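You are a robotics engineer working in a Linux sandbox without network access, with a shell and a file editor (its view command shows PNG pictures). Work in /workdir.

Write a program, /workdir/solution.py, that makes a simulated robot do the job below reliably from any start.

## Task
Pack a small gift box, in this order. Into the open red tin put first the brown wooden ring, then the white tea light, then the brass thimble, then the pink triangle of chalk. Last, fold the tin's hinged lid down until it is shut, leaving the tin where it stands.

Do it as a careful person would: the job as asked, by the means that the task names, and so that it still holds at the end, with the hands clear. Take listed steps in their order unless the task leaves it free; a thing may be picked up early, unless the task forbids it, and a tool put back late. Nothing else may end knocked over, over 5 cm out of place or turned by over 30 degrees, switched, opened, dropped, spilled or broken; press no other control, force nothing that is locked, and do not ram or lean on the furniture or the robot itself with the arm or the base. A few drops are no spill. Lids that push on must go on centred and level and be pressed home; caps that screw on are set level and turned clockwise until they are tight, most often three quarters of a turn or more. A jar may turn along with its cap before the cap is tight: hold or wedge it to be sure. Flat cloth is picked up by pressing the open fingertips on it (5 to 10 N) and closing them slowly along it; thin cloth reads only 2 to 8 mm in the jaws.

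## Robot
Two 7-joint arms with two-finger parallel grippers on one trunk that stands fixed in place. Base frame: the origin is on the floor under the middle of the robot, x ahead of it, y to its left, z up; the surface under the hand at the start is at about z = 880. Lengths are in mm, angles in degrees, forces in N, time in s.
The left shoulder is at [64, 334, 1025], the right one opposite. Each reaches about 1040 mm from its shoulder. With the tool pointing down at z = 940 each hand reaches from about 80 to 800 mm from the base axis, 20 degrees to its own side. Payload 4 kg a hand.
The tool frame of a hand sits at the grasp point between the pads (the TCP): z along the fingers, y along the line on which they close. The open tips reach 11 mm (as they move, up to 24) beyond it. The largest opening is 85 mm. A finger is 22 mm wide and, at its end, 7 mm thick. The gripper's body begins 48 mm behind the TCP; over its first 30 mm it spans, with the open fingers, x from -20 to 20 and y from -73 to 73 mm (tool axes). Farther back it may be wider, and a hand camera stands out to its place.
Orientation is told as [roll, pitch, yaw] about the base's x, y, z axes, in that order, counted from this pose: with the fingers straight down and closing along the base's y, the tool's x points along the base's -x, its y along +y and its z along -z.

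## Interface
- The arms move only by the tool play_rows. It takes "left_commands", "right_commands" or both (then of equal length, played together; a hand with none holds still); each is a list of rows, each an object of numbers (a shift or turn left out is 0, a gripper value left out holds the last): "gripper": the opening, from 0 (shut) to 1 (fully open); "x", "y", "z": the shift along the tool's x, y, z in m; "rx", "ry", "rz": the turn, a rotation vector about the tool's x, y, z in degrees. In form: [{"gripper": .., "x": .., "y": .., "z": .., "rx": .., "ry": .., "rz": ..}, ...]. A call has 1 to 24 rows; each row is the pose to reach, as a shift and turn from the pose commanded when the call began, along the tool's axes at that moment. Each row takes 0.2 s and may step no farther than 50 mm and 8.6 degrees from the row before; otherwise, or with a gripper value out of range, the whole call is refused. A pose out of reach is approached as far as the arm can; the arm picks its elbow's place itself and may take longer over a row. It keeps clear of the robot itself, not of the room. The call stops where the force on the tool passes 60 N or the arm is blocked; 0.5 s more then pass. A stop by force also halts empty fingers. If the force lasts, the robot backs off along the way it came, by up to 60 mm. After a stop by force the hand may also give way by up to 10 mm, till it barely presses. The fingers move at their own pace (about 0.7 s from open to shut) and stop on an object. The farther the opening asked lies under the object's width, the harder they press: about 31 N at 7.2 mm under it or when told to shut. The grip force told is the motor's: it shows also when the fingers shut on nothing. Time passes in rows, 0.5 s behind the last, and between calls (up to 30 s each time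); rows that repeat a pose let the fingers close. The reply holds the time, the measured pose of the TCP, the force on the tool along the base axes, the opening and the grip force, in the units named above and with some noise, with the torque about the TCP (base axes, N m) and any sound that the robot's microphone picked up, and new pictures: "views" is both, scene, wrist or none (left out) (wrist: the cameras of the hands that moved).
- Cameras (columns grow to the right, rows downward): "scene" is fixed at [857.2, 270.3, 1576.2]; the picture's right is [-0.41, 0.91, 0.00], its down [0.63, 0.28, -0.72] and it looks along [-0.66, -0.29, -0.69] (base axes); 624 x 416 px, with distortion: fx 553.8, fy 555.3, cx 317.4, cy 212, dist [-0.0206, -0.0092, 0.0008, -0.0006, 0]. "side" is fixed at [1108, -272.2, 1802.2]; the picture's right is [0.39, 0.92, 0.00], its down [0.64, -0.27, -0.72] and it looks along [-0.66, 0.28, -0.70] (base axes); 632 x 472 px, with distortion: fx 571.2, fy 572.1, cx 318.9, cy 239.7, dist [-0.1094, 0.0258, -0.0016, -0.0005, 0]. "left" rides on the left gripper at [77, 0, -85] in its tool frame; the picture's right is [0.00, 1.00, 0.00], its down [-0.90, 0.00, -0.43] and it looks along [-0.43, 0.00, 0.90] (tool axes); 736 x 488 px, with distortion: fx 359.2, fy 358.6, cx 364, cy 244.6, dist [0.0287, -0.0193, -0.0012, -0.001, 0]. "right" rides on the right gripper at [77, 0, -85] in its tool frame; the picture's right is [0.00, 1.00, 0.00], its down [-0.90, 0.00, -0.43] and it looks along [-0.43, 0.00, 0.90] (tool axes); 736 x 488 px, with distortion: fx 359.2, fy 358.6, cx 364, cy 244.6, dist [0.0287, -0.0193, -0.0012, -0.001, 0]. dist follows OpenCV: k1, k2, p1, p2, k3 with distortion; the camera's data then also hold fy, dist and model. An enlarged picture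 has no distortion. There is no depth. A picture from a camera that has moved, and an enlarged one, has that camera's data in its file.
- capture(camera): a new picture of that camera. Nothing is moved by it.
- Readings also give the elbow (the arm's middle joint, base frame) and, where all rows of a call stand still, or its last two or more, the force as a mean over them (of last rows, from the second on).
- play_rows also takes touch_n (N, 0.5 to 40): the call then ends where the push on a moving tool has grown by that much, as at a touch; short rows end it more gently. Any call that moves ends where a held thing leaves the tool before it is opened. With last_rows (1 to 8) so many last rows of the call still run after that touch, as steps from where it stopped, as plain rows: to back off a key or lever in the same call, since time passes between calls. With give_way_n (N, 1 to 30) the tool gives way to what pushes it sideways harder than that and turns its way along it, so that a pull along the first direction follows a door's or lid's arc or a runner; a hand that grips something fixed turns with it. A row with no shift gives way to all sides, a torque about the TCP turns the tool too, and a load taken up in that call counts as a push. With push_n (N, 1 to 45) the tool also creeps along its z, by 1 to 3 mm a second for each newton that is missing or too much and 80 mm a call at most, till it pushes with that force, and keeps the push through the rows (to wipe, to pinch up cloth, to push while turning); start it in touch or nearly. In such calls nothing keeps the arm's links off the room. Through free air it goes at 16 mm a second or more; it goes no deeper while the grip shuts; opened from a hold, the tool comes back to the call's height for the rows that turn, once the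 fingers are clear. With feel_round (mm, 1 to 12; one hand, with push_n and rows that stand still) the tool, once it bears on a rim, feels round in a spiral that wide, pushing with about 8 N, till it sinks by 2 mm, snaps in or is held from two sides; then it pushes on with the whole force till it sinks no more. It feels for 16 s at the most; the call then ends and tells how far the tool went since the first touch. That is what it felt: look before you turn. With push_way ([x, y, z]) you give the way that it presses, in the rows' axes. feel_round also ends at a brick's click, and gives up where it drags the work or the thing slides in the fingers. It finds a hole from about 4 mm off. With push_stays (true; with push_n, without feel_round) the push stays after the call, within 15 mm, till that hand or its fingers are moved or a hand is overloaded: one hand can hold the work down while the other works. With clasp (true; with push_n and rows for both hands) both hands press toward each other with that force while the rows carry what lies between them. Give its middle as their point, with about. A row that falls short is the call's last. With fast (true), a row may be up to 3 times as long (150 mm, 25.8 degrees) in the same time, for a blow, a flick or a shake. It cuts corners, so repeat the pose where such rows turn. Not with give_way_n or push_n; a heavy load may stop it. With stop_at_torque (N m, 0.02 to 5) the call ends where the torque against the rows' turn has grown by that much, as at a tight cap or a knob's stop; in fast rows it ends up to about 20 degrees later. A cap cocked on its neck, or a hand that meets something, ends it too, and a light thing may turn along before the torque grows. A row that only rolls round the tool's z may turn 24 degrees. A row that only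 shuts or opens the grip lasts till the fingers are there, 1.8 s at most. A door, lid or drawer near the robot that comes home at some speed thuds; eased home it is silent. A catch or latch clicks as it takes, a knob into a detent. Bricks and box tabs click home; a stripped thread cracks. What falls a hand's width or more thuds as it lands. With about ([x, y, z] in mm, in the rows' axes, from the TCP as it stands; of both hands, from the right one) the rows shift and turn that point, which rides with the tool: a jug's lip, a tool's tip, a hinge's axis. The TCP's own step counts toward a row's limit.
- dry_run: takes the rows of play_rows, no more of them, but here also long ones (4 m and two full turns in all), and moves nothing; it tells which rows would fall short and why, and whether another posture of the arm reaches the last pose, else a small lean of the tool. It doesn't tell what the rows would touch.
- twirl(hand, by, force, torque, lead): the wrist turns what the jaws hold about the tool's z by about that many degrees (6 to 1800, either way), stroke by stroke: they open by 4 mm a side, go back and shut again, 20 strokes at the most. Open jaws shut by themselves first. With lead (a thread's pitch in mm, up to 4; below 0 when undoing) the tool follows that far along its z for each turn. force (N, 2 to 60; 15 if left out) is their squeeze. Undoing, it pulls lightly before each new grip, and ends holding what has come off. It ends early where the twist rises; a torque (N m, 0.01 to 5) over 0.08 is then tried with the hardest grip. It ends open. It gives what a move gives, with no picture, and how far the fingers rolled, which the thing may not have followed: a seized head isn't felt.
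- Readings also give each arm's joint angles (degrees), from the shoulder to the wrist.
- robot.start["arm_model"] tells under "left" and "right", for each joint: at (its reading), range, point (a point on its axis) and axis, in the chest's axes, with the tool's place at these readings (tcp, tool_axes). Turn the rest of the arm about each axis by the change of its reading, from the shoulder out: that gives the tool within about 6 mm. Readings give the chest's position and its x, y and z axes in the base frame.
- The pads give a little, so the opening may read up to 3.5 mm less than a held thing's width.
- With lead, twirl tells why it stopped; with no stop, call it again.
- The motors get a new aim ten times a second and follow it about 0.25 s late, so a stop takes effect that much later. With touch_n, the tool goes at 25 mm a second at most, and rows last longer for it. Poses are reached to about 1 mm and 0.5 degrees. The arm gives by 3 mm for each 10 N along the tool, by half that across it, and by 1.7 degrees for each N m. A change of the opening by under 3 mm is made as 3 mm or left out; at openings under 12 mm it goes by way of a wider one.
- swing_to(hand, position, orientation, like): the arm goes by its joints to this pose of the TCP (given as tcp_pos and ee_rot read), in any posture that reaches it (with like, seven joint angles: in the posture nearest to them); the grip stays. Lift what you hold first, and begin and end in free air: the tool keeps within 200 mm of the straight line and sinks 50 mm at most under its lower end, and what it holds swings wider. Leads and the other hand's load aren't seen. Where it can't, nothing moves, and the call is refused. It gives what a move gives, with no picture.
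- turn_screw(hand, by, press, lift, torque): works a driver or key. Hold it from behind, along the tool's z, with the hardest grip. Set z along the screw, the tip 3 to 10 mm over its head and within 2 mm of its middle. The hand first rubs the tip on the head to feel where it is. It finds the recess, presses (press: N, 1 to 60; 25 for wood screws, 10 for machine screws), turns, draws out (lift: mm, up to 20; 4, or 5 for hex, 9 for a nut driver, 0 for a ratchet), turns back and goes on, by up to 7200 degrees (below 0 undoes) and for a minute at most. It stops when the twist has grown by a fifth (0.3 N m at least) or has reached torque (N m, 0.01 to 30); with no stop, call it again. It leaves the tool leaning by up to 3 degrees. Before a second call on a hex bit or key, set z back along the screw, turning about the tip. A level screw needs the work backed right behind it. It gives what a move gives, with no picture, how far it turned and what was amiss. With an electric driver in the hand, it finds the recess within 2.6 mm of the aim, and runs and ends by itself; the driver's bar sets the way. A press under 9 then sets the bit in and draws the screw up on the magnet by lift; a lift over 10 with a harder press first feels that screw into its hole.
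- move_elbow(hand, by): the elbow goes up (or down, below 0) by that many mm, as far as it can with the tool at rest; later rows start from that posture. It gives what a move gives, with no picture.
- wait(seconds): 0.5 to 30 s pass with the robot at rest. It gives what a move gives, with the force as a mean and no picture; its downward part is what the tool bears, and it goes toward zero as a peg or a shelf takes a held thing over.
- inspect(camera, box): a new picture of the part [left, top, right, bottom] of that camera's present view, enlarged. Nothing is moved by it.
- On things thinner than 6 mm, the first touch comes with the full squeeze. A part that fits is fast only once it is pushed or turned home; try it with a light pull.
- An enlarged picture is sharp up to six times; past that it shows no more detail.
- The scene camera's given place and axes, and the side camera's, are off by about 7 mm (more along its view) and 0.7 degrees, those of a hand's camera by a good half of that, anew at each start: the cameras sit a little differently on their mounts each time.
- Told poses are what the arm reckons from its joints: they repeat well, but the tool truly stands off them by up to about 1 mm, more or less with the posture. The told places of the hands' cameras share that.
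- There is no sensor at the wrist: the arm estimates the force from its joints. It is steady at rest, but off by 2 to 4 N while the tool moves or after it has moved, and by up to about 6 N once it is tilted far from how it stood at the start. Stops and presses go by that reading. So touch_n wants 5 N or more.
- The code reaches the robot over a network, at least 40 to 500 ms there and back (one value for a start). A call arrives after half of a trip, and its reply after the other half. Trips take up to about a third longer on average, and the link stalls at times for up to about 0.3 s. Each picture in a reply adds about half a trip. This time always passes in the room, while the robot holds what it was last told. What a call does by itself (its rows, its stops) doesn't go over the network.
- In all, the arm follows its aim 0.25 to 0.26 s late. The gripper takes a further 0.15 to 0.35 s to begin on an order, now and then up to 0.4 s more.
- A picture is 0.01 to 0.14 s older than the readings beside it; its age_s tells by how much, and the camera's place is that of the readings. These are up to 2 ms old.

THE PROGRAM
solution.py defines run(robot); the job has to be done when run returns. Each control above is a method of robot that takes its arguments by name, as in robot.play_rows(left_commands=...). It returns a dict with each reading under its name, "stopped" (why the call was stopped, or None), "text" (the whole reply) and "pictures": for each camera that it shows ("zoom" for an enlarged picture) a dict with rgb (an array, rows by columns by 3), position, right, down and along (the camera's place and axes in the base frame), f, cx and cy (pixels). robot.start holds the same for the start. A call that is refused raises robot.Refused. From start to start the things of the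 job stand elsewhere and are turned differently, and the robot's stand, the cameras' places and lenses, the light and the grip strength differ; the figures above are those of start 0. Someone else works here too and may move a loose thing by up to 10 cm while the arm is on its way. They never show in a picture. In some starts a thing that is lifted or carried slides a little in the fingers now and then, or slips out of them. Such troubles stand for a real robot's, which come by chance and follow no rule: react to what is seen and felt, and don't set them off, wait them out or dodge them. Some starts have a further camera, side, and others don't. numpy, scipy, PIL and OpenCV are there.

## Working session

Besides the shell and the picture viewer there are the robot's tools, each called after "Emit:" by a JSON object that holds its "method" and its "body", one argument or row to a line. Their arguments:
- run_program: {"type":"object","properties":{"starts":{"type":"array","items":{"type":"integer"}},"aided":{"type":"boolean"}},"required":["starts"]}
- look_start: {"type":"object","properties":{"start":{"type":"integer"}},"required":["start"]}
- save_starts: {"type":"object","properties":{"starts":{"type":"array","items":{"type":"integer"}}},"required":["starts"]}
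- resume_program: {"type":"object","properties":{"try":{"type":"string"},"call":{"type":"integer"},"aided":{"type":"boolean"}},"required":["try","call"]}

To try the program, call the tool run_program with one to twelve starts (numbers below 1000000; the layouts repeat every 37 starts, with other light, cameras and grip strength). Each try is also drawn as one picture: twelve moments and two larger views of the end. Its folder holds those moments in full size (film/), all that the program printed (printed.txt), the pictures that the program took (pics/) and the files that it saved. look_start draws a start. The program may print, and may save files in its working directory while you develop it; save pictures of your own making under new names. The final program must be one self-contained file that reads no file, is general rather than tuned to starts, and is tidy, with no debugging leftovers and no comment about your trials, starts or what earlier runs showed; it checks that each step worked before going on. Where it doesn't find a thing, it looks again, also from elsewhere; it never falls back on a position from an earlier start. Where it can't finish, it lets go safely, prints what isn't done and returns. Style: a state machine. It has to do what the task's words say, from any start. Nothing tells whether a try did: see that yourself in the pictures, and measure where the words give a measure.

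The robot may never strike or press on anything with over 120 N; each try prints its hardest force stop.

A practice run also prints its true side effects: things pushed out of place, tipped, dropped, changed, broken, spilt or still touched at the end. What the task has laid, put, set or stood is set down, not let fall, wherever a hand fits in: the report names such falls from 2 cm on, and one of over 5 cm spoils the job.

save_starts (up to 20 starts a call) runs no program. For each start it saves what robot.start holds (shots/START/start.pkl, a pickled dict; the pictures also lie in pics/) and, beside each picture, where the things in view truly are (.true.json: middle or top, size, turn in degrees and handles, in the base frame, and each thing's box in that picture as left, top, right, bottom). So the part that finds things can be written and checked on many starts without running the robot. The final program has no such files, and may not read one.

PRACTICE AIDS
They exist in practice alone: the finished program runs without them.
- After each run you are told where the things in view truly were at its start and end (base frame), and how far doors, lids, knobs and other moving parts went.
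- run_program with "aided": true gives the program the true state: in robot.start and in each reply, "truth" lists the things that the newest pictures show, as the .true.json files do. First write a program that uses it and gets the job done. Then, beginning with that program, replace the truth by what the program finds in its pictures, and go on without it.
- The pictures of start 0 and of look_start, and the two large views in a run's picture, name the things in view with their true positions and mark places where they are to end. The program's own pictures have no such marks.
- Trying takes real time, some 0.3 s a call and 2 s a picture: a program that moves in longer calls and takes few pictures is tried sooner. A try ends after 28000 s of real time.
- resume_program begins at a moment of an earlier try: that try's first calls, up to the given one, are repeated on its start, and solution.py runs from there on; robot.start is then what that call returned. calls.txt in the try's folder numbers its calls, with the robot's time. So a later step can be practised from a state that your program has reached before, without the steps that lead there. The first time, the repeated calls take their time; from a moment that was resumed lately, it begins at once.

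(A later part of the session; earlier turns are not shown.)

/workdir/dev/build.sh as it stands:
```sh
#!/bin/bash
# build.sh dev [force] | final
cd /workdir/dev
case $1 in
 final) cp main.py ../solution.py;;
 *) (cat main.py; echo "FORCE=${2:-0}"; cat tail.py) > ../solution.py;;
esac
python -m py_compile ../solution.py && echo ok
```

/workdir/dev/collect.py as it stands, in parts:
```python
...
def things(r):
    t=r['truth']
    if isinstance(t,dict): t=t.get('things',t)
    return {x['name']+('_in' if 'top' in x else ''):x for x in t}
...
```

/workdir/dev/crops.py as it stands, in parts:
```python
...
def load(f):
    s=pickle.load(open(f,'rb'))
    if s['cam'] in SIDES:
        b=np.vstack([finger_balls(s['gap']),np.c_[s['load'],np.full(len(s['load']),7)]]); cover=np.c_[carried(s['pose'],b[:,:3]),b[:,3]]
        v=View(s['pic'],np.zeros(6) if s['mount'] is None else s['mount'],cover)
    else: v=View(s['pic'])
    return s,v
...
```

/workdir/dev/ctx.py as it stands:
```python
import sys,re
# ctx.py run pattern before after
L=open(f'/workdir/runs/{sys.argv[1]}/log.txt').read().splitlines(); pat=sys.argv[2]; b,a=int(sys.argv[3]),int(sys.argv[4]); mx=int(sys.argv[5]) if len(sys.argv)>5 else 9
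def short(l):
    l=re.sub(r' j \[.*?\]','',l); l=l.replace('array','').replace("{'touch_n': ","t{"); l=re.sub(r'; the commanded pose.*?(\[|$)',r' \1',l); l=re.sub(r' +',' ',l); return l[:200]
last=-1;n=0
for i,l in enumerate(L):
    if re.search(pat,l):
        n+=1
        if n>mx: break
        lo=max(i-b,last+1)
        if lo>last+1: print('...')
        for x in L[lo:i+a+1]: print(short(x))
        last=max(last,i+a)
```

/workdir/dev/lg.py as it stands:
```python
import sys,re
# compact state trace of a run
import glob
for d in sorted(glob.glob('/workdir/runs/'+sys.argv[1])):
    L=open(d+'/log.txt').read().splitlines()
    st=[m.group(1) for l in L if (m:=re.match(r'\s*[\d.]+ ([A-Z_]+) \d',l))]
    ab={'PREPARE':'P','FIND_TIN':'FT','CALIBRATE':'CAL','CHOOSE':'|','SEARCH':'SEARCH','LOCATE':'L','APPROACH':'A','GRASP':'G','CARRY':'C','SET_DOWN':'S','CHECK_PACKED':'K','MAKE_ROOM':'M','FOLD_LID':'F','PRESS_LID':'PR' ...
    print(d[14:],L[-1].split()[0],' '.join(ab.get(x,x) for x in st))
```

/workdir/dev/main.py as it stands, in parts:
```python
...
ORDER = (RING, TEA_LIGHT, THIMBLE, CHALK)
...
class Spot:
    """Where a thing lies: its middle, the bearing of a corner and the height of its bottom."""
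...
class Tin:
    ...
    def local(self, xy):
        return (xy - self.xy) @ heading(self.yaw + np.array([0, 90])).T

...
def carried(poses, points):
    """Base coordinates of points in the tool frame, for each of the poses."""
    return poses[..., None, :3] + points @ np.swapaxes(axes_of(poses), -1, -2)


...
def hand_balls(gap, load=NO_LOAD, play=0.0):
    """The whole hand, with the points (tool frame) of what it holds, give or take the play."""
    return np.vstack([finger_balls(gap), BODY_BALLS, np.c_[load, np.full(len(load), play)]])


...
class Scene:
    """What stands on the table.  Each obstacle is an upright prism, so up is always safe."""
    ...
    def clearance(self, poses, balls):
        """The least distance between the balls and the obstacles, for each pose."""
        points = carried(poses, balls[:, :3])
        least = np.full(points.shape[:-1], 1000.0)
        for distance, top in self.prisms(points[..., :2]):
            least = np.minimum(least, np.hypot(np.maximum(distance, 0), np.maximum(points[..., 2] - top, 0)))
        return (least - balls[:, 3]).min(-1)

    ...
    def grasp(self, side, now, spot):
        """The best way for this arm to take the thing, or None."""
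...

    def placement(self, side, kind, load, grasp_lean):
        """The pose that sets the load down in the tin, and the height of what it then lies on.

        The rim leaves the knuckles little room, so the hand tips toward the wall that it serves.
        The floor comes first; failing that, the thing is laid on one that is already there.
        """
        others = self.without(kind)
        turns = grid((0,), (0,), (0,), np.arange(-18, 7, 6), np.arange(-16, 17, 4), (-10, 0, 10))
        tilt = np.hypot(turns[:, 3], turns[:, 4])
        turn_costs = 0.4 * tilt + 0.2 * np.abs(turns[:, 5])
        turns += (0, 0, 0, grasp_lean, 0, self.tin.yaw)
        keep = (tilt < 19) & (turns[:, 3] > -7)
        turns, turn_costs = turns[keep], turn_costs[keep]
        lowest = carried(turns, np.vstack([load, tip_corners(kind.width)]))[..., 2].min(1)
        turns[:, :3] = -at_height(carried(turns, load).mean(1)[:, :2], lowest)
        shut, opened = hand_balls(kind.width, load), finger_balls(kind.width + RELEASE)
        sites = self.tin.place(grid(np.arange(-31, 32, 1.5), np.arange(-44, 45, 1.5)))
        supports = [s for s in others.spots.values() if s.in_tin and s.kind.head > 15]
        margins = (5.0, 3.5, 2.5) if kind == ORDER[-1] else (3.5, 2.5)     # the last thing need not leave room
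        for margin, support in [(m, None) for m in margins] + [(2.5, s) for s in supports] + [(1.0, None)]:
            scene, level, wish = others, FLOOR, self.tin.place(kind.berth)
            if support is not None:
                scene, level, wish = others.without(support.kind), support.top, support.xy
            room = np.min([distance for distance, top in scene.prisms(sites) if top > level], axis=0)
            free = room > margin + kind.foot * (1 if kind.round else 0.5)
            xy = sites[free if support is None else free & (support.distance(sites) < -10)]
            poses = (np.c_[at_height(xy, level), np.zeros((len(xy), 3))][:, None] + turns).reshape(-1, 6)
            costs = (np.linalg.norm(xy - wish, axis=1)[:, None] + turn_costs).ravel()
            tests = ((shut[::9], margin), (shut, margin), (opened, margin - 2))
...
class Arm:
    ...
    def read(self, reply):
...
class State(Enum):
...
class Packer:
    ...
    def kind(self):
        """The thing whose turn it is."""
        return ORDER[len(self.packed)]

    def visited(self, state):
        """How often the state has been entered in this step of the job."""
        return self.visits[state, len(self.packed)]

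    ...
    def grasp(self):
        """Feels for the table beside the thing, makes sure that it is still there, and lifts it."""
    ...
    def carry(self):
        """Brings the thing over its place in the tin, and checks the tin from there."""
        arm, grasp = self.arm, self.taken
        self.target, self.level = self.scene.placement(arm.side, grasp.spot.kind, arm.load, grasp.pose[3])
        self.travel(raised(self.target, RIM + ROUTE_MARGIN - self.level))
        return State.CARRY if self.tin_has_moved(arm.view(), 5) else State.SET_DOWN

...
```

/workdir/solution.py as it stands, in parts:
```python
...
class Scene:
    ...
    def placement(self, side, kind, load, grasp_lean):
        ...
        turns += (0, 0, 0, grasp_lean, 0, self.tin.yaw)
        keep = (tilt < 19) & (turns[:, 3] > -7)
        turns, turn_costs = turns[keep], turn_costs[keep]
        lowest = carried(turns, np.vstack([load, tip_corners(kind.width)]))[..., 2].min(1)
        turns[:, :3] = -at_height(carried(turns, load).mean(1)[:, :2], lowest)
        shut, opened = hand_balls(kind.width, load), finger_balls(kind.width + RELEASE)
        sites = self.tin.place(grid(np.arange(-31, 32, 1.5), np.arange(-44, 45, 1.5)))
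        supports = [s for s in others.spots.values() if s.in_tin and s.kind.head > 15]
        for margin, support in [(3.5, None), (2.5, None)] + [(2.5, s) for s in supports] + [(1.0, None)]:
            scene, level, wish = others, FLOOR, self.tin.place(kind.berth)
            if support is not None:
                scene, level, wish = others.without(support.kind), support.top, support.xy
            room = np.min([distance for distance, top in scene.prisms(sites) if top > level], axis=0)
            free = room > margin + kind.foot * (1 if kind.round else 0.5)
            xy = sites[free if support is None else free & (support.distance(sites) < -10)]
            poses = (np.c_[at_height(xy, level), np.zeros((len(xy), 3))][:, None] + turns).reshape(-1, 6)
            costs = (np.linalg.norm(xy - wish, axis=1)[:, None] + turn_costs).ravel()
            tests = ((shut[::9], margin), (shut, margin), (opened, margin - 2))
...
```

```bash
cd /workdir/dev && python - <<'EOF'
s=open('main.py').read()
def rep(a,b):
    global s
    assert s.count(a)==1,(s.count(a),a)
    s=s.replace(a,b)
rep('''        margins = (5.0, 3.5, 2.5) if kind == ORDER[-1] else (3.5, 2.5)     # the last thing need not leave room
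        for margin, support in [(m, None) for m in margins] + [(2.5, s) for s in supports] + [(1.0, None)]:
''','''        for margin, support in [(3.5, None), (2.5, None)] + [(2.5, s) for s in supports] + [(1.0, None)]:
''')
open('main.py','w').write(s)
EOF
cat > tpl.py <<'EOF'
import glob,pickle,time,numpy as np,main as M
from dataclasses import replace
np.set_printoptions(precision=1,suppress=True,linewidth=200)
K={k.name:k for k in M.ORDER}
for f in sorted(glob.glob('../runs/025_*/s*_carry_left.pkl')):
    d=pickle.load(open(f,'rb'))
    if d['npacked']!=3: continue
    tin=M.Tin(**d['tin']); sc=M.Scene(tin,{K[n]:M.Spot(K[n],*v) for n,v in d['spots'].items()})
    out=[]
    for b in ((-16,-30),(-13,-30),(-11,-33)):
        pose,level=sc.placement('left',replace(M.CHALK,berth=b),d['load'],0)
        pts=M.carried(pose,d['load']); L=np.c_[d['load'],np.zeros(len(d['load']))]
        walls=M.Scene(tin,{}); things=M.Scene(None,sc.spots)
        out+=[tin.local(pts[:,:2].mean(0)),int(level),np.r_[walls.clearance(pose[None],L),things.clearance(pose[None],L),walls.clearance(pose[None],M.hand_balls(40)),things.clearance(pose[None],M.hand_balls(40))],'|']
    print(f[17:20],*out)
EOF
python tpl.py
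```

```text
111 [-16.  -36.5] 884 [3.5 3.1 3.8 5.6] | [-16.  -36.5] 884 [3.5 3.1 3.8 5.6] | [-16.  -36.5] 884 [3.5 3.1 3.8 5.6] |
113 [-16.  -33.5] 884 [3.5 2.7 2.8 5.4] | [-16.  -33.5] 884 [3.5 2.7 2.8 5.4] | [-16.  -33.5] 884 [3.5 2.7 2.8 5.4] |
113 [-16.  -33.5] 884 [3.5 2.7 2.8 5.4] | [-16.  -33.5] 884 [3.5 2.7 2.8 5.4] | [-16.  -33.5] 884 [3.5 2.7 2.8 5.4] |
114 [-16.  -36.5] 884 [3.5 2.9 3.8 6. ] | [-16.  -36.5] 884 [3.5 2.9 3.8 6. ] | [-16.  -36.5] 884 [3.5 2.9 3.8 6. ] |
115 [-16.  -36.5] 884 [3.5 3.1 3.8 6.5] | [-16.  -36.5] 884 [3.5 3.1 3.8 6.5] | [-16.  -36.5] 884 [3.5 3.1 3.8 6.5] |
118 [-16.  -33.5] 884 [3.5 3.2 2.8 5.9] | [-16.  -33.5] 884 [3.5 3.2 2.8 5.9] | [-16.  -33.5] 884 [3.5 3.2 2.8 5.9] |
119 [-14.5 -35. ] 884 [5.  3.1 5.3 3.6] | [-14.5 -35. ] 884 [5.  3.1 5.3 3.6] | [-13.  -36.5] 884 [6.5 2.6 3.8 5.2] |
123 [-16. -35.] 884 [3.5 2.8 5.3 4.3] | [-16. -35.] 884 [3.5 2.8 5.3 4.3] | [-16. -35.] 884 [3.5 2.8 5.3 4.3] |
128 [-16.  -36.5] 884 [3.5 2.6 3.8 5.5] | [-16.  -36.5] 884 [3.5 2.6 3.8 5.5] | [-16.  -36.5] 884 [3.5 2.6 3.8 5.5] |
130 [-16. -32.] 884 [3.6 3.  3.  3.7] | [-14.5 -33.5] 884 [5.  2.6 2.8 4.9] | [-14.5 -33.5] 884 [5.  2.6 2.8 4.9] |
131 [-16.  -36.5] 884 [3.5 3.2 3.8 6.7] | [-16.  -36.5] 884 [3.5 3.2 3.8 6.7] | [-16.  -36.5] 884 [3.5 3.2 3.8 6.7] |
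132 [-16.  -36.5] 884 [3.5 3.1 3.8 5.8] | [-16.  -36.5] 884 [3.5 3.1 3.8 5.8] | [-16.  -36.5] 884 [3.5 3.1 3.8 5.8] |
134 [-16. -35.] 884 [3.5 3.2 5.3 6.6] | [-16. -35.] 884 [3.5 3.2 5.3 6.6] | [-14.5 -36.5] 884 [5.  2.6 3.8 6.3] |
```

```bash
cd /workdir/dev && python - <<'EOF'
s=open('main.py').read()
def rep(a,b):
    global s
    assert s.count(a)==1,(s.count(a),a)
    s=s.replace(a,b)
rep('''    def placement(self, side, kind, load, grasp_lean):
''','''    def placement(self, side, kind, load, grasp_lean, margins):
''')
rep('''        The floor comes first; failing that, the thing is laid on one that is already there.
''','''        For each margin the floor comes first; failing that, the thing is laid on one that is already there.
''')
rep('''        for margin, support in [(3.5, None), (2.5, None)] + [(2.5, s) for s in supports] + [(1.0, None)]:
''','''        options = [option for margin in margins for option in
                   [(margin + 1, None), (margin, None)] + [(margin, support) for support in supports]]
        for margin, support in options:
''')
rep('''        self.target, self.level = self.scene.placement(arm.side, grasp.spot.kind, arm.load, grasp.pose[3])
''','''        margins = (4.5, 2.5, 1.0) if self.visited(State.SET_DOWN) else (2.5, 1.0)      # wider after a mishap
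        self.target, self.level = self.scene.placement(arm.side, grasp.spot.kind, arm.load, grasp.pose[3], margins)
''')
open('main.py','w').write(s)
EOF
cat > tpl.py <<'EOF'
import glob,pickle,time,numpy as np,main as M
from dataclasses import replace
np.set_printoptions(precision=1,suppress=True,linewidth=200)
K={k.name:k for k in M.ORDER}
for f in sorted(glob.glob('../runs/025_start1[12][13489]/s*_carry_left.pkl')):
    d=pickle.load(open(f,'rb')); kind=M.ORDER[d['npacked']]
    tin=M.Tin(**d['tin']); sc=M.Scene(tin,{K[n]:M.Spot(K[n],*v) for n,v in d['spots'].items()})
    L=d['load']; n=np.linalg.svd(L-L.mean(0))[2][2]; n*=np.sign(n[2]); lean=round(-np.degrees(np.arctan2(n[0],n[2])))
    lean=abs(lean); out=[]
    for m in ((2.5,1.0),(4.5,2.5,1.0)):
        t=time.process_time(); pose,level=sc.placement('left',kind,L,lean,m); t=time.process_time()-t
        pts=M.carried(pose,L)
        s2=sc if level==M.FLOOR else M.Scene(tin,{k:s for k,s in sc.spots.items() if s.top>level})
        out+=[tin.local(pts[:,:2].mean(0)),int(level),pose[3:],s2.clearance(pose[None],M.hand_balls(kind.width,L)),round(t,1),'|']
    print(f[17:20],d['npacked'],*out)
EOF
python tpl.py | sort -k2,2 -s
```

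```text
111 0 [-14.5  10. ] 884 [ 0.   8.  -0.4] [3.8] 0.0 | [-11.5  10. ] 884 [ 6.   8.  -0.4] [6.3] 0.0 |
113 0 [-14.5  10. ] 884 [ 0.   8.  -0.2] [3.8] 0.0 | [-11.5  10. ] 884 [ 6.   8.  -0.2] [6.3] 0.0 |
114 0 [-14.5  10. ] 884 [ 0.   8.  -0.3] [3.8] 0.0 | [-11.5  10. ] 884 [ 6.   8.  -0.3] [6.3] 0.0 |
118 0 [-14.5  10. ] 884 [0.  8.  0.4] [3.8] 0.0 | [-11.5  10. ] 884 [6.  8.  0.4] [6.3] 0.0 |
119 0 [-14.5  10. ] 884 [ 0.   8.  -0.2] [3.8] 0.0 | [-11.5  10. ] 884 [ 6.   8.  -0.2] [6.3] 0.0 |
123 0 [-14.5  10. ] 884 [0.  8.  0.1] [3.8] 0.0 | [-11.5  10. ] 884 [6.  8.  0.1] [6.3] 0.0 |
128 0 [-14.5  10. ] 884 [ 0.   8.  -0.5] [3.8] 0.0 | [-11.5  10. ] 884 [ 6.   8.  -0.5] [6.3] 0.0 |
111 1 [ 18.5 -21.5] 884 [ 20.  -12.   -0.6] [4.5] 0.0 | [ 17.  -24.5] 884 [ 20.  -16.   -0.6] [6.1] 0.0 |
113 1 [ 18.5 -21.5] 884 [ 20.  -12.   -0.5] [4.5] 0.0 | [ 17.  -24.5] 884 [ 20.  -16.   -0.5] [6.1] 0.0 |
114 1 [ 18.5 -21.5] 884 [ 20. -12.  -0.] [4.5] 0.0 | [ 17.  -24.5] 884 [ 20. -16.  -0.] [6.1] 0.0 |
118 1 [ 18.5 -21.5] 884 [ 20.  -12.    0.2] [4.5] 0.0 | [ 17.  -24.5] 884 [ 20.  -16.    0.2] [6.1] 0.0 |
119 1 [ 18.5 -21.5] 884 [ 20.  -12.   -0.4] [4.5] 0.0 | [ 17.  -24.5] 884 [ 20.  -16.   -0.4] [6.1] 0.0 |
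123 1 [ 18.5 -21.5] 884 [ 20.  -12.    0.2] [4.5] 0.0 | [ 17.  -24.5] 884 [ 20.  -16.    0.2] [6.1] 0.0 |
128 1 [ 18.5 -21.5] 884 [ 20.  -12.   -0.1] [4.5] 0.0 | [ 17.  -24.5] 884 [ 20.  -16.   -0.1] [6.1] 0.0 |
111 2 [27.5 28. ] 884 [20.  12.  -0.6] [4.7] 0.0 | [26. 28.] 884 [20.  12.  -0.6] [6.2] 0.0 |
113 2 [27.5 28. ] 884 [20.  12.  -0.5] [4.7] 0.0 | [26. 34.] 884 [20.  16.  -0.5] [5.7] 0.0 |
114 2 [27.5 28. ] 884 [20.  12.   0.1] [4.7] 0.0 | [26.  32.5] 884 [20.  16.   0.1] [5.7] 0.0 |
118 2 [27.5 28. ] 884 [20.  12.   0.2] [4.7] 0.0 | [26.  32.5] 884 [20.  16.   0.2] [5.6] 0.0 |
119 2 [27.5 28. ] 884 [20.  12.  -0.2] [4.7] 0.0 | [26. 28.] 884 [20.  12.  -0.2] [6.2] 0.0 |
123 2 [27.5 28. ] 884 [20.  12.   0.2] [4.7] 0.0 | [26. 28.] 884 [20.  12.   0.2] [6.2] 0.0 |
128 2 [27.5 28. ] 884 [20.  12.  -0.3] [4.7] 0.0 | [26. 28.] 884 [20.  12.  -0.3] [6.2] 0.0 |
111 3 [-16.  -36.5] 884 [  0.  -16.   -0.6] [3.1] 0.2 | [-16.  -36.5] 884 [  0.  -16.   -0.6] [3.1] 0.5 |
113 3 [-16.  -33.5] 884 [  0.  -12.   -0.6] [2.7] 0.2 | [-16.  -33.5] 884 [  0.  -12.   -0.6] [2.7] 0.6 |
113 3 [-16.  -33.5] 884 [  0.  -12.   -0.6] [2.7] 0.2 | [-16.  -33.5] 884 [  0.  -12.   -0.6] [2.7] 0.6 |
114 3 [-16.  -36.5] 884 [  0.  -16.    0.1] [2.9] 0.2 | [-13.   20.5] 894 [ 0.  12.   0.1] [5.] 0.3 |
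118 3 [-16.  -33.5] 884 [  0.  -12.    0.2] [2.8] 0.2 | [-16.  -33.5] 884 [  0.  -12.    0.2] [2.8] 0.6 |
119 3 [-14.5 -35. ] 884 [  0.  -16.   -0.2] [3.1] 0.2 | [-14.5  20.5] 894 [ 0.  12.  -0.2] [5.] 0.3 |
123 3 [-16. -35.] 884 [  0.  -16.    0.1] [2.8] 0.2 | [-14.5  20.5] 894 [ 0.  12.   0.1] [5.] 0.3 |
128 3 [-16.  -36.5] 884 [  0.  -16.   -0.3] [2.6] 0.1 | [-14.5  20.5] 894 [ 0.  12.  -0.3] [5.] 0.3 |
```

```bash
cd /workdir/dev && sed -i 's/margins = (4.5, 2.5, 1.0) if self.visited(State.SET_DOWN) else (2.5, 1.0)      # wider after a mishap/margins = (4.5, 3.5, 2.5, 1) if self.visited(State.SET_DOWN) else (2.5, 1)     # wider after a mishap/' main.py && sed -i 's/(4.5,2.5,1.0)/(4.5,3.5,2.5,1.0)/' tpl.py && python tpl.py | sort -k2,2 -s | tail -8; grep -n "wider after" main.py; ./build.sh dev
```

```text
111 3 [-16.  -36.5] 884 [  0.  -16.   -0.6] [3.1] 0.2 | [-14.5  23.5] 894 [ 0.  16.  -0.6] [4.3] 0.8 |
113 3 [-16.  -33.5] 884 [  0.  -12.   -0.6] [2.7] 0.2 | [-13.   23.5] 894 [ 0.  16.  -0.6] [4.3] 0.9 |
113 3 [-16.  -33.5] 884 [  0.  -12.   -0.6] [2.7] 0.2 | [-13.   23.5] 894 [ 0.  16.  -0.6] [4.3] 0.9 |
114 3 [-16.  -36.5] 884 [  0.  -16.    0.1] [2.9] 0.2 | [-13.   20.5] 894 [ 0.  12.   0.1] [5.] 0.3 |
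118 3 [-16.  -33.5] 884 [  0.  -12.    0.2] [2.8] 0.2 | [-13.   23.5] 894 [ 0.  16.   0.2] [4.3] 1.0 |
119 3 [-14.5 -35. ] 884 [  0.  -16.   -0.2] [3.1] 0.2 | [-14.5  20.5] 894 [ 0.  12.  -0.2] [5.] 0.3 |
123 3 [-16. -35.] 884 [  0.  -16.    0.1] [2.8] 0.2 | [-14.5  20.5] 894 [ 0.  12.   0.1] [5.] 0.3 |
128 3 [-16.  -36.5] 884 [  0.  -16.   -0.3] [2.6] 0.1 | [-14.5  20.5] 894 [ 0.  12.  -0.3] [5.] 0.3 |
1237:        margins = (4.5, 3.5, 2.5, 1) if self.visited(State.SET_DOWN) else (2.5, 1)     # wider after a mishap
ok
```

Emit:
{"method": "run_program", "body": {
  "starts": [121,122,124,126,144,145,146,147,141,129],
  "aided": true
}}

```text
start 121: the program ran to its end; ended at 258 s after 132 calls; force stops 0; side effects: none; picture: runs/029_start121/film.png
truly, at the start (base frame, mm): cedar ring middle [415.0, 66.0, 885.0], turned 152.0 degrees; red hinged tin top [550.0, -50.0, 884.0], turned -90.0 degrees; tea light middle [531.0, 56.0, 887.0], turned 51.0 degrees; thimble middle [449.0, -25.0, 890.0], turned -83.0 degrees; tailors chalk middle [442.0, 164.0, 883.0], turned 119.0 degrees; red hinged tin lid middle [601.0, -50.0, 988.0], turned to 92.0 degrees (shut 0.0, open 105.0); red hinged tin middle [550.0, -50.0, 910.0], turned -90.0 degrees; striped tea towel middle [550.0, -360.0, 881.0], its own corners [[770.0, -496.0, 881.0], [741.0, -196.0, 881.0], [339.0, -230.0, 881.0], [368.0, -530.0, 881.0]], 100% lying open
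truly, at the end (base frame, mm): cedar ring middle [536.0, -11.0, 889.0], turned 19.0 degrees; tea light middle [567.0, -69.0, 891.0], turned 167.0 degrees; thimble middle [578.0, -22.0, 894.0], turned -152.0 degrees; tailors chalk middle [534.0, -75.0, 887.0], turned 0.0 degrees; red hinged tin lid middle [549.0, -49.0, 943.0], turned to -0.0 degrees (shut 0.0, open 105.0); ironing press plug middle [355.0, -610.0, 928.0], turned 90.0 degrees
truly, parts that move: red hinged tin lid turns from 0 (shut) to 105 (open) degrees: 92 at the start, -0 to 92 on the way, -0 at the end
All four things are in the tin, and its lid is shut.

start 122: the program ran to its end; ended at 245 s after 135 calls; force stops 0; side effects: none; picture: runs/029_start122/film.png
truly, at the start (base frame, mm): cedar ring middle [374.0, -36.0, 885.0], turned 143.0 degrees; red hinged tin top [500.0, -50.0, 884.0], turned -90.0 degrees; tea light middle [307.0, 118.0, 887.0], turned 78.0 degrees; thimble middle [293.0, 73.0, 890.0], turned -86.0 degrees; tailors chalk middle [513.0, 154.0, 883.0], turned -150.0 degrees; red hinged tin lid middle [551.0, -50.0, 988.0], turned to 92.0 degrees (shut 0.0, open 105.0); red hinged tin middle [500.0, -50.0, 910.0], turned -90.0 degrees; striped tea towel middle [499.0, -360.0, 881.0], its own corners [[719.0, -496.0, 881.0], [691.0, -196.0, 881.0], [289.0, -230.0, 881.0], [318.0, -530.0, 881.0]], 100% lying open
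truly, at the end (base frame, mm): cedar ring middle [485.0, -14.0, 889.0], turned -36.0 degrees; tea light middle [518.0, -71.0, 891.0], turned -33.0 degrees; thimble middle [528.0, -23.0, 894.0], turned 154.0 degrees; tailors chalk middle [478.0, -86.0, 887.0], turned 118.0 degrees; red hinged tin lid middle [499.0, -50.0, 943.0], turned to -0.0 degrees (shut 0.0, open 105.0); ironing press plug middle [305.0, -610.0, 928.0], turned 90.0 degrees; striped tea towel middle [499.0, -360.0, 881.0], its own corners [[719.0, -496.0, 881.0], [691.0, -196.0, 881.0], [289.0, -230.0, 881.0], [318.0, -530.0, 881.0]], 100% lying open
truly, parts that move: red hinged tin lid turns from 0 (shut) to 105 (open) degrees: 92 at the start, -0 to 92 on the way, -0 at the end
All four things are in the tin, and its lid is shut.

start 124: the program ran to its end; ended at 294 s after 171 calls; force stops 0; side effects: none; picture: runs/029_start124/film.png
truly, at the start (base frame, mm): cedar ring middle [308.0, -5.0, 885.0], turned -152.0 degrees; red hinged tin top [500.0, -50.0, 884.0], turned -90.0 degrees; tea light middle [271.0, 125.0, 887.0], turned 92.0 degrees; thimble middle [384.0, -142.0, 890.0], turned 23.0 degrees; tailors chalk middle [608.0, 173.0, 883.0], turned -141.0 degrees; red hinged tin lid middle [551.0, -50.0, 988.0], turned to 92.0 degrees (shut 0.0, open 105.0); red hinged tin middle [500.0, -50.0, 910.0], turned -90.0 degrees; striped tea towel middle [499.0, -360.0, 881.0], its own corners [[719.0, -496.0, 881.0], [691.0, -196.0, 881.0], [289.0, -230.0, 881.0], [318.0, -530.0, 881.0]], 100% lying open
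truly, at the end (base frame, mm): cedar ring middle [487.0, -12.0, 889.0], turned 46.0 degrees; tea light middle [521.0, -71.0, 891.0], turned 136.0 degrees; thimble middle [529.0, -22.0, 894.0], turned -64.0 degrees; tailors chalk middle [480.0, -86.0, 887.0], turned 118.0 degrees; red hinged tin lid middle [499.0, -50.0, 943.0], turned to -0.0 degrees (shut 0.0, open 105.0); ironing press plug middle [305.0, -610.0, 928.0], turned 90.0 degrees; striped tea towel middle [499.0, -360.0, 881.0], its own corners [[719.0, -496.0, 881.0], [691.0, -196.0, 881.0], [289.0, -230.0, 881.0], [318.0, -530.0, 881.0]], 100% lying open
truly, parts that move: red hinged tin lid turns from 0 (shut) to 105 (open) degrees: 92 at the start, -0 to 92 on the way, -0 at the end
CARRY: the thing slipped out of the fingers
CARRY: the thing slipped out of the fingers
All four things are in the tin, and its lid is shut.

start 126: the program ran to its end; ended at 233 s after 135 calls; force stops 0; side effects: none; picture: runs/029_start126/film.png
truly, at the start (base frame, mm): cedar ring middle [283.0, 82.0, 885.0], turned 87.0 degrees; red hinged tin top [500.0, -50.0, 884.0], turned -90.0 degrees; tea light middle [342.0, 14.0, 887.0], turned -87.0 degrees; thimble middle [466.0, -144.0, 890.0], turned -4.0 degrees; tailors chalk middle [493.0, 117.0, 883.0], turned 3.0 degrees; red hinged tin lid middle [551.0, -50.0, 988.0], turned to 92.0 degrees (shut 0.0, open 105.0); red hinged tin middle [500.0, -50.0, 910.0], turned -90.0 degrees; striped tea towel middle [499.0, -360.0, 881.0], its own corners [[719.0, -496.0, 881.0], [691.0, -196.0, 881.0], [289.0, -230.0, 881.0], [318.0, -530.0, 881.0]], 100% lying open
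truly, at the end (base frame, mm): cedar ring middle [486.0, -15.0, 889.0], turned -17.0 degrees; tea light middle [517.0, -70.0, 891.0], turned -174.0 degrees; thimble middle [527.0, -22.0, 894.0], turned -63.0 degrees; tailors chalk middle [483.0, -77.0, 887.0], turned 0.0 degrees; red hinged tin lid middle [499.0, -50.0, 943.0], turned to -0.0 degrees (shut 0.0, open 105.0); ironing press plug middle [305.0, -610.0, 928.0], turned 90.0 degrees; striped tea towel middle [499.0, -360.0, 881.0], its own corners [[719.0, -496.0, 881.0], [691.0, -196.0, 881.0], [289.0, -230.0, 881.0], [318.0, -530.0, 881.0]], 100% lying open
truly, parts that move: red hinged tin lid turns from 0 (shut) to 105 (open) degrees: 92 at the start, -0 to 92 on the way, -0 at the end
All four things are in the tin, and its lid is shut.

start 144: the program ran to its end; ended at 261 s after 133 calls; force stops 0; side effects: none; picture: runs/029_start144/film.png
truly, at the start (base frame, mm): cedar ring middle [274.0, -154.0, 885.0], turned 12.0 degrees; red hinged tin top [500.0, -50.0, 884.0], turned -90.0 degrees; tea light middle [393.0, -4.0, 887.0], turned 99.0 degrees; thimble middle [456.0, 110.0, 890.0], turned 101.0 degrees; tailors chalk middle [388.0, 145.0, 883.0], turned -26.0 degrees; red hinged tin lid middle [551.0, -50.0, 988.0], turned to 92.0 degrees (shut 0.0, open 105.0); red hinged tin middle [500.0, -50.0, 910.0], turned -90.0 degrees; striped tea towel middle [499.0, -360.0, 881.0], its own corners [[719.0, -496.0, 881.0], [691.0, -196.0, 881.0], [289.0, -230.0, 881.0], [318.0, -530.0, 881.0]], 100% lying open
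truly, at the end (base frame, mm): cedar ring middle [486.0, -12.0, 889.0], turned -147.0 degrees; red hinged tin top [500.0, -50.0, 884.0], turned -90.0 degrees; tea light middle [519.0, -70.0, 891.0], turned 47.0 degrees; thimble middle [528.0, -22.0, 894.0], turned 28.0 degrees; tailors chalk middle [495.0, -84.0, 887.0], turned -119.0 degrees; red hinged tin lid middle [499.0, -50.0, 943.0], turned to -0.0 degrees (shut 0.0, open 105.0); ironing press plug middle [305.0, -610.0, 928.0], turned 90.0 degrees; striped tea towel middle [499.0, -360.0, 881.0], its own corners [[719.0, -496.0, 881.0], [691.0, -196.0, 881.0], [289.0, -230.0, 881.0], [318.0, -530.0, 881.0]], 100% lying open
truly, parts that move: red hinged tin lid turns from 0 (shut) to 105 (open) degrees: 92 at the start, -0 to 92 on the way, -0 at the end
All four things are in the tin, and its lid is shut.

start 145: the program ran to its end; ended at 249 s after 125 calls; force stops 0; side effects: none; picture: runs/029_start145/film.png
truly, at the start (base frame, mm): cedar ring middle [232.0, 110.0, 885.0], turned -176.0 degrees; red hinged tin top [450.0, 0.0, 884.0], turned -90.0 degrees; tea light middle [481.0, 180.0, 887.0], turned -35.0 degrees; thimble middle [371.0, 74.0, 890.0], turned 30.0 degrees; tailors chalk middle [561.0, 213.0, 883.0], turned -61.0 degrees; red hinged tin lid middle [501.0, 0.0, 988.0], turned to 92.0 degrees (shut 0.0, open 105.0); red hinged tin middle [450.0, 0.0, 910.0], turned -90.0 degrees; striped tea towel middle [449.0, -310.0, 881.0], its own corners [[669.0, -446.0, 881.0], [641.0, -146.0, 881.0], [239.0, -180.0, 881.0], [268.0, -480.0, 881.0]], 100% lying open
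truly, at the end (base frame, mm): cedar ring middle [435.0, 36.0, 889.0], turned 58.0 degrees; red hinged tin top [450.0, 0.0, 884.0], turned -90.0 degrees; tea light middle [467.0, -21.0, 891.0], turned -98.0 degrees; thimble middle [479.0, 28.0, 894.0], turned 0.0 degrees; tailors chalk middle [439.0, -37.0, 887.0], turned -120.0 degrees; red hinged tin lid middle [449.0, 0.0, 943.0], turned to -0.0 degrees (shut 0.0, open 105.0); ironing press plug middle [255.0, -560.0, 928.0], turned 90.0 degrees; striped tea towel middle [449.0, -310.0, 881.0], its own corners [[669.0, -446.0, 881.0], [641.0, -146.0, 881.0], [239.0, -180.0, 881.0], [268.0, -480.0, 881.0]], 100% lying open; ironing press cord middle [497.0, -550.0, 895.0]
truly, parts that move: red hinged tin lid turns from 0 (shut) to 105 (open) degrees: 92 at the start, -0 to 92 on the way, -0 at the end
All four things are in the tin, and its lid is shut.

start 146: the program ran to its end; ended at 243 s after 135 calls; force stops 0; side effects: none; picture: runs/029_start146/film.png
truly, at the start (base frame, mm): cedar ring middle [388.0, -91.0, 885.0], turned 151.0 degrees; red hinged tin top [500.0, -100.0, 884.0], turned -90.0 degrees; tea light middle [496.0, 116.0, 887.0], turned 101.0 degrees; thimble middle [430.0, 64.0, 890.0], turned -122.0 degrees; tailors chalk middle [324.0, 85.0, 883.0], turned 28.0 degrees; red hinged tin lid middle [551.0, -100.0, 988.0], turned to 92.0 degrees (shut 0.0, open 105.0); red hinged tin middle [500.0, -100.0, 910.0], turned -90.0 degrees; striped tea towel middle [499.0, -410.0, 881.0], its own corners [[719.0, -546.0, 881.0], [691.0, -246.0, 881.0], [289.0, -280.0, 881.0], [318.0, -580.0, 881.0]], 100% lying open
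truly, at the end (base frame, mm): cedar ring middle [485.0, -62.0, 889.0], turned -27.0 degrees; tea light middle [520.0, -122.0, 891.0], turned 16.0 degrees; thimble middle [531.0, -74.0, 894.0], turned 149.0 degrees; tailors chalk middle [494.0, -137.0, 887.0], turned -119.0 degrees; red hinged tin lid middle [499.0, -100.0, 943.0], turned to -0.0 degrees (shut 0.0, open 105.0); ironing press plug middle [305.0, -660.0, 928.0], turned 90.0 degrees; striped tea towel middle [499.0, -410.0, 881.0], its own corners [[719.0, -546.0, 881.0], [691.0, -246.0, 881.0], [289.0, -280.0, 881.0], [318.0, -580.0, 881.0]], 100% lying open
truly, parts that move: red hinged tin lid turns from 0 (shut) to 105 (open) degrees: 92 at the start, -0 to 92 on the way, -0 at the end
All four things are in the tin, and its lid is shut.

start 147: the program ran to its end; ended at 231 s after 129 calls; force stops 0; side effects: none; picture: runs/029_start147/film.png
truly, at the start (base frame, mm): cedar ring middle [352.0, -40.0, 885.0], turned -73.0 degrees; red hinged tin top [450.0, 0.0, 884.0], turned -90.0 degrees; tea light middle [514.0, 153.0, 887.0], turned -138.0 degrees; thimble middle [417.0, 159.0, 890.0], turned -103.0 degrees; tailors chalk middle [267.0, -75.0, 883.0], turned 144.0 degrees; red hinged tin lid middle [501.0, 0.0, 988.0], turned to 92.0 degrees (shut 0.0, open 105.0); red hinged tin middle [450.0, 0.0, 910.0], turned -90.0 degrees; striped tea towel middle [449.0, -310.0, 881.0], its own corners [[669.0, -446.0, 881.0], [641.0, -146.0, 881.0], [239.0, -180.0, 881.0], [268.0, -480.0, 881.0]], 100% lying open
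truly, at the end (base frame, mm): cedar ring middle [436.0, 37.0, 889.0], turned 128.0 degrees; tea light middle [464.0, -19.0, 891.0], turned 106.0 degrees; thimble middle [477.0, 30.0, 894.0], turned -173.0 degrees; tailors chalk middle [429.0, 20.0, 897.0], turned 119.0 degrees; red hinged tin lid middle [449.0, 1.0, 943.0], turned to -0.0 degrees (shut 0.0, open 105.0); ironing press plug middle [255.0, -560.0, 928.0], turned 90.0 degrees; striped tea towel middle [449.0, -310.0, 881.0], its own corners [[669.0, -446.0, 881.0], [641.0, -146.0, 881.0], [239.0, -180.0, 881.0], [268.0, -480.0, 881.0]], 100% lying open; ironing press cord middle [497.0, -550.0, 895.0]
truly, parts that move: red hinged tin lid turns from 0 (shut) to 105 (open) degrees: 92 at the start, -0 to 92 on the way, -0 at the end
All four things are in the tin, and its lid is shut.

start 141: the program ran to its end; ended at 269 s after 133 calls; force stops 0; side effects: none; picture: runs/029_start141/film.png
truly, at the start (base frame, mm): cedar ring middle [394.0, -51.0, 885.0], turned 57.0 degrees; red hinged tin top [500.0, 0.0, 884.0], turned -90.0 degrees; tea light middle [400.0, 188.0, 887.0], turned 48.0 degrees; thimble middle [505.0, 115.0, 890.0], turned 61.0 degrees; tailors chalk middle [300.0, -58.0, 883.0], turned -24.0 degrees; red hinged tin lid middle [551.0, 0.0, 988.0], turned to 92.0 degrees (shut 0.0, open 105.0); red hinged tin middle [500.0, 0.0, 910.0], turned -90.0 degrees; striped tea towel middle [500.0, -310.0, 881.0], its own corners [[720.0, -446.0, 881.0], [691.0, -146.0, 881.0], [289.0, -180.0, 881.0], [318.0, -480.0, 881.0]], 100% lying open
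truly, at the end (base frame, mm): cedar ring middle [482.0, 39.0, 889.0], turned -118.0 degrees; red hinged tin top [500.0, 1.0, 884.0], turned -90.0 degrees; tea light middle [517.0, -20.0, 891.0], turned -75.0 degrees; thimble middle [528.0, 29.0, 894.0], turned -157.0 degrees; tailors chalk middle [493.0, -37.0, 887.0], turned -118.0 degrees; red hinged tin lid middle [499.0, 1.0, 943.0], turned to -0.0 degrees (shut 0.0, open 105.0); ironing press plug middle [305.0, -560.0, 928.0], turned 90.0 degrees; striped tea towel middle [500.0, -310.0, 881.0], its own corners [[720.0, -446.0, 881.0], [691.0, -146.0, 881.0], [289.0, -180.0, 881.0], [318.0, -480.0, 881.0]], 100% lying open
truly, parts that move: red hinged tin lid turns from 0 (shut) to 105 (open) degrees: 92 at the start, -0 to 92 on the way, -0 at the end
All four things are in the tin, and its lid is shut.

start 129: the program ran to its end; ended at 267 s after 138 calls; force stops 0; side effects: none; picture: runs/029_start129/film.png
truly, at the start (base frame, mm): cedar ring middle [281.0, -131.0, 885.0], turned -144.0 degrees; red hinged tin top [500.0, -50.0, 884.0], turned -90.0 degrees; tea light middle [417.0, -84.0, 887.0], turned 100.0 degrees; thimble middle [296.0, 24.0, 890.0], turned 161.0 degrees; tailors chalk middle [363.0, 137.0, 883.0], turned 24.0 degrees; red hinged tin lid middle [551.0, -50.0, 988.0], turned to 92.0 degrees (shut 0.0, open 105.0); red hinged tin middle [500.0, -50.0, 910.0], turned -90.0 degrees; striped tea towel middle [499.0, -360.0, 881.0], its own corners [[719.0, -496.0, 881.0], [691.0, -196.0, 881.0], [289.0, -230.0, 881.0], [318.0, -530.0, 881.0]], 100% lying open
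truly, at the end (base frame, mm): cedar ring middle [483.0, -11.0, 889.0], turned 61.0 degrees; red hinged tin top [500.0, -49.0, 884.0], turned -90.0 degrees; tea light middle [517.0, -69.0, 891.0], turned 72.0 degrees; thimble middle [527.0, -21.0, 894.0], turned 47.0 degrees; tailors chalk middle [489.0, -84.0, 887.0], turned -119.0 degrees; red hinged tin lid middle [499.0, -49.0, 943.0], turned to -0.0 degrees (shut 0.0, open 105.0); ironing press plug middle [305.0, -610.0, 928.0], turned 90.0 degrees; striped tea towel middle [499.0, -360.0, 881.0], its own corners [[719.0, -496.0, 881.0], [691.0, -196.0, 881.0], [289.0, -230.0, 881.0], [318.0, -530.0, 881.0]], 100% lying open
truly, parts that move: red hinged tin lid turns from 0 (shut) to 105 (open) degrees: 92 at the start, -0 to 92 on the way, -0 at the end
All four things are in the tin, and its lid is shut.
```

```bash
cd /workdir/dev && python lg.py '029_*' | cut -c1-260; python ctx.py 029_start124 RECOVER 5 9 2 | cut -c1-170
```

```text
029_start121 258.1 P FT CAL | L A G C S K M | L A G C S K | L A G C S K | L A G C S K | F PR KL end
029_start122 245.1 P FT CAL | L A G C S K M | L A G C S K | L A G C S K | L A G C S K | F PR KL end
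029_start124 293.7 P FT CAL | L A G C S K M | L A G C RECOVER | L A G C RECOVER | L A G C S K | L A G C S K | L A G C S K | F PR KL end
029_start126 232.3 P FT CAL | L A L A G C S K M | L A G C S K | L A G C S K | L A G C S K | F PR KL end
029_start129 267.3 P FT CAL | L A G C S K M | L A G C S K | L A L A G C S K | L A G C S K | F PR KL end
029_start141 268.6 P FT CAL | L A G C S K M | L A G C S K | L A G C S K | L A G C S K | F PR KL end
029_start144 261.3 P FT CAL | L A G C S K M | L A G C S K | L A G C S K | L A L A G C S K | F PR KL end
029_start145 248.8 P FT CAL | L A G C S K M | L A G C S K | L A G C S K | L A G C S K | F PR KL end
029_start146 243.3 P FT CAL | L A G C S K M | L A G C S K | L A G C S K | L A G C S K | F PR KL end
029_start147 231.3 P FT CAL | L A G C S K M | L A G C S K | L A G C S K | L A G C S K | F PR KL end
...
 98.4 see light (([270.3, 126.4]), 0, 880.0, 0.0) [0.98] (([271., 125.]), 887.0, 0, 'err', 1.6)
 100.3 l 1 [273.1, 120.8, 908.0] [0.0, -14.0, 119.7] F [0.4, 0.3, -0.2] gap 37.6 13.9 
 101.7 l 4 [272.6, 121.4, 937.7] [0.0, -13.9, 120.3] F [-2.0, 0.0, -0.2] gap 37.6 14.2 
 101.7 CARRY 1 tin [500.7 -49.4 -0. 91.2]
 103.6 l 22 [363.1, 48.9, 938.1] [-4.8, -16.4, 75.6] F [-2.5, 1.1, 1.9] gap 33.6 0.1 stopped in row 7 (left hand): the held thing left the tool 
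 103.6 RECOVER 1 tin [500.7 -49.4 -0. 91.2]
 109.1 l 9 [479.1, 9.5, 1013.1] [0.3, 9.9, 104.9] F [-0.1, -0.5, 1.4] gap 33.6 0.2 
 109.1 pic 16 left
 109.1 fit [500.7 -49.1 0.3 92.1] 0.98
 109.1 see ring (([485.9, -12.9]), 0, 884.0, 0.0) [0.79] (([486., -11.]), 889.0, 0, 'err', 1.9)
 109.1 CHOOSE 1 tin [500.7 -49.1 0.3 92.1]
 109.1 LOCATE 1 tin [500.7 -49.1 0.3 92.1]
 111.0 l 5 [366.4, 82.7, 1074.5] [-0.3, 0.2, 120.1] F [-0.7, 0.0, -0.2] gap 33.6 0.0 
 111.0 pic 17 left
 111.0 fit [500.7 -49.1 0.3 92.1] 0.0
...
 123.9 see light (([324.1, 86. ]), 0, 880.0, 0.0) [0.98] (([326., 86.]), 887.0, 0, 'err', 1.9)
 125.2 l 1 [330.6, 83.6, 907.6] [0.1, -14.4, 160.0] F [-2.0, 1.4, 0.6] gap 36.8 10.6 
 126.5 l 4 [330.4, 83.5, 938.5] [-0.2, -13.9, 160.1] F [-0.8, 0.5, -0.1] gap 36.8 10.8 
 126.5 CARRY 1 tin [500.7 -49.1 0.3 92.1]
 131.0 l 22 [453.9, -18.3, 985.5] [-8.8, -17.9, 52.9] F [-1.7, -0.1, 1.9] gap 33.9 0.1 stopped in row 20 (left hand): the held thing left the tool 
 131.0 RECOVER 1 tin [500.7 -49.1 0.3 92.1]
 136.7 l 10 [479.2, 9.8, 1013.1] [-0.2, 9.7, 105.0] F [-0.6, 0.2, 1.1] gap 33.9 0.0 
 136.7 pic 21 left
 136.7 fit [500.8 -49.4 0.4 92.1] 0.98
 136.7 see ring (([486., -13.]), 0, 884.0, 0.0) [0.77] (([486., -11.]), 889.0, 0, 'err', 2.0)
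 136.7 CHOOSE 1 tin [500.8 -49.4 0.4 92.1]
 136.7 LOCATE 1 tin [500.8 -49.4 0.4 92.1]
 138.1 l 3 [462.0, 13.4, 1074.4] [0.2, 0.3, 120.1] F [-1.1, 0.1, 0.2] gap 33.9 0.1 
 138.1 pic 22 left
 138.1 fit [500.8 -49.7 0.1 91.6] 0.98
```

View /workdir/runs/029_start124/film.png

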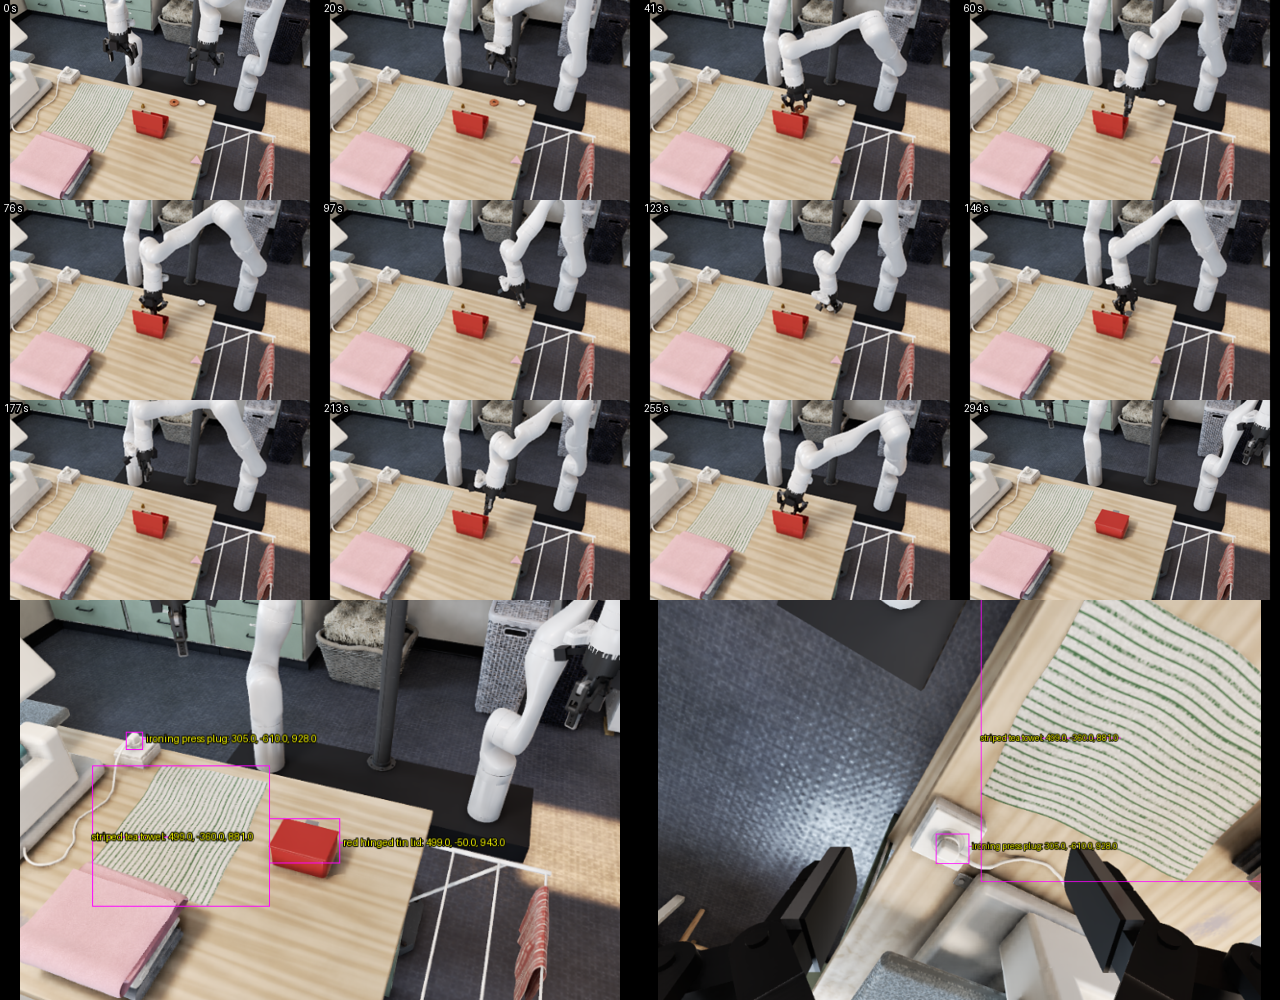

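```bash
cd /workdir/dev && cp main.py main_v4.py && ./build.sh final && grep -n -i "truth\|open(\|pickle\|debug\|start [0-9]\|trial\|TODO" ../solution.py; awk 'length>120' ../solution.py; wc -l ../solution.py; python - <<'EOF'
import random
random.seed(20261229)
lay=list(range(37)); random.shuffle(lay)
s=[37*random.randrange(10,27000)+l for l in lay]
print(s[:12]); print(s[12:24]); print(s[24:36])
EOF
```

```text
ok
1375 ../solution.py
[91305, 245152, 725932, 877039, 781298, 971422, 333077, 133934, 796812, 649296, 790367, 463522]
[419626, 710667, 606397, 972447, 807816, 958510, 669255, 784138, 721667, 361122, 178768, 455878]
[488714, 262816, 321175, 937448, 116439, 951157, 782916, 308032, 937592, 166604, 910618, 937232]
```

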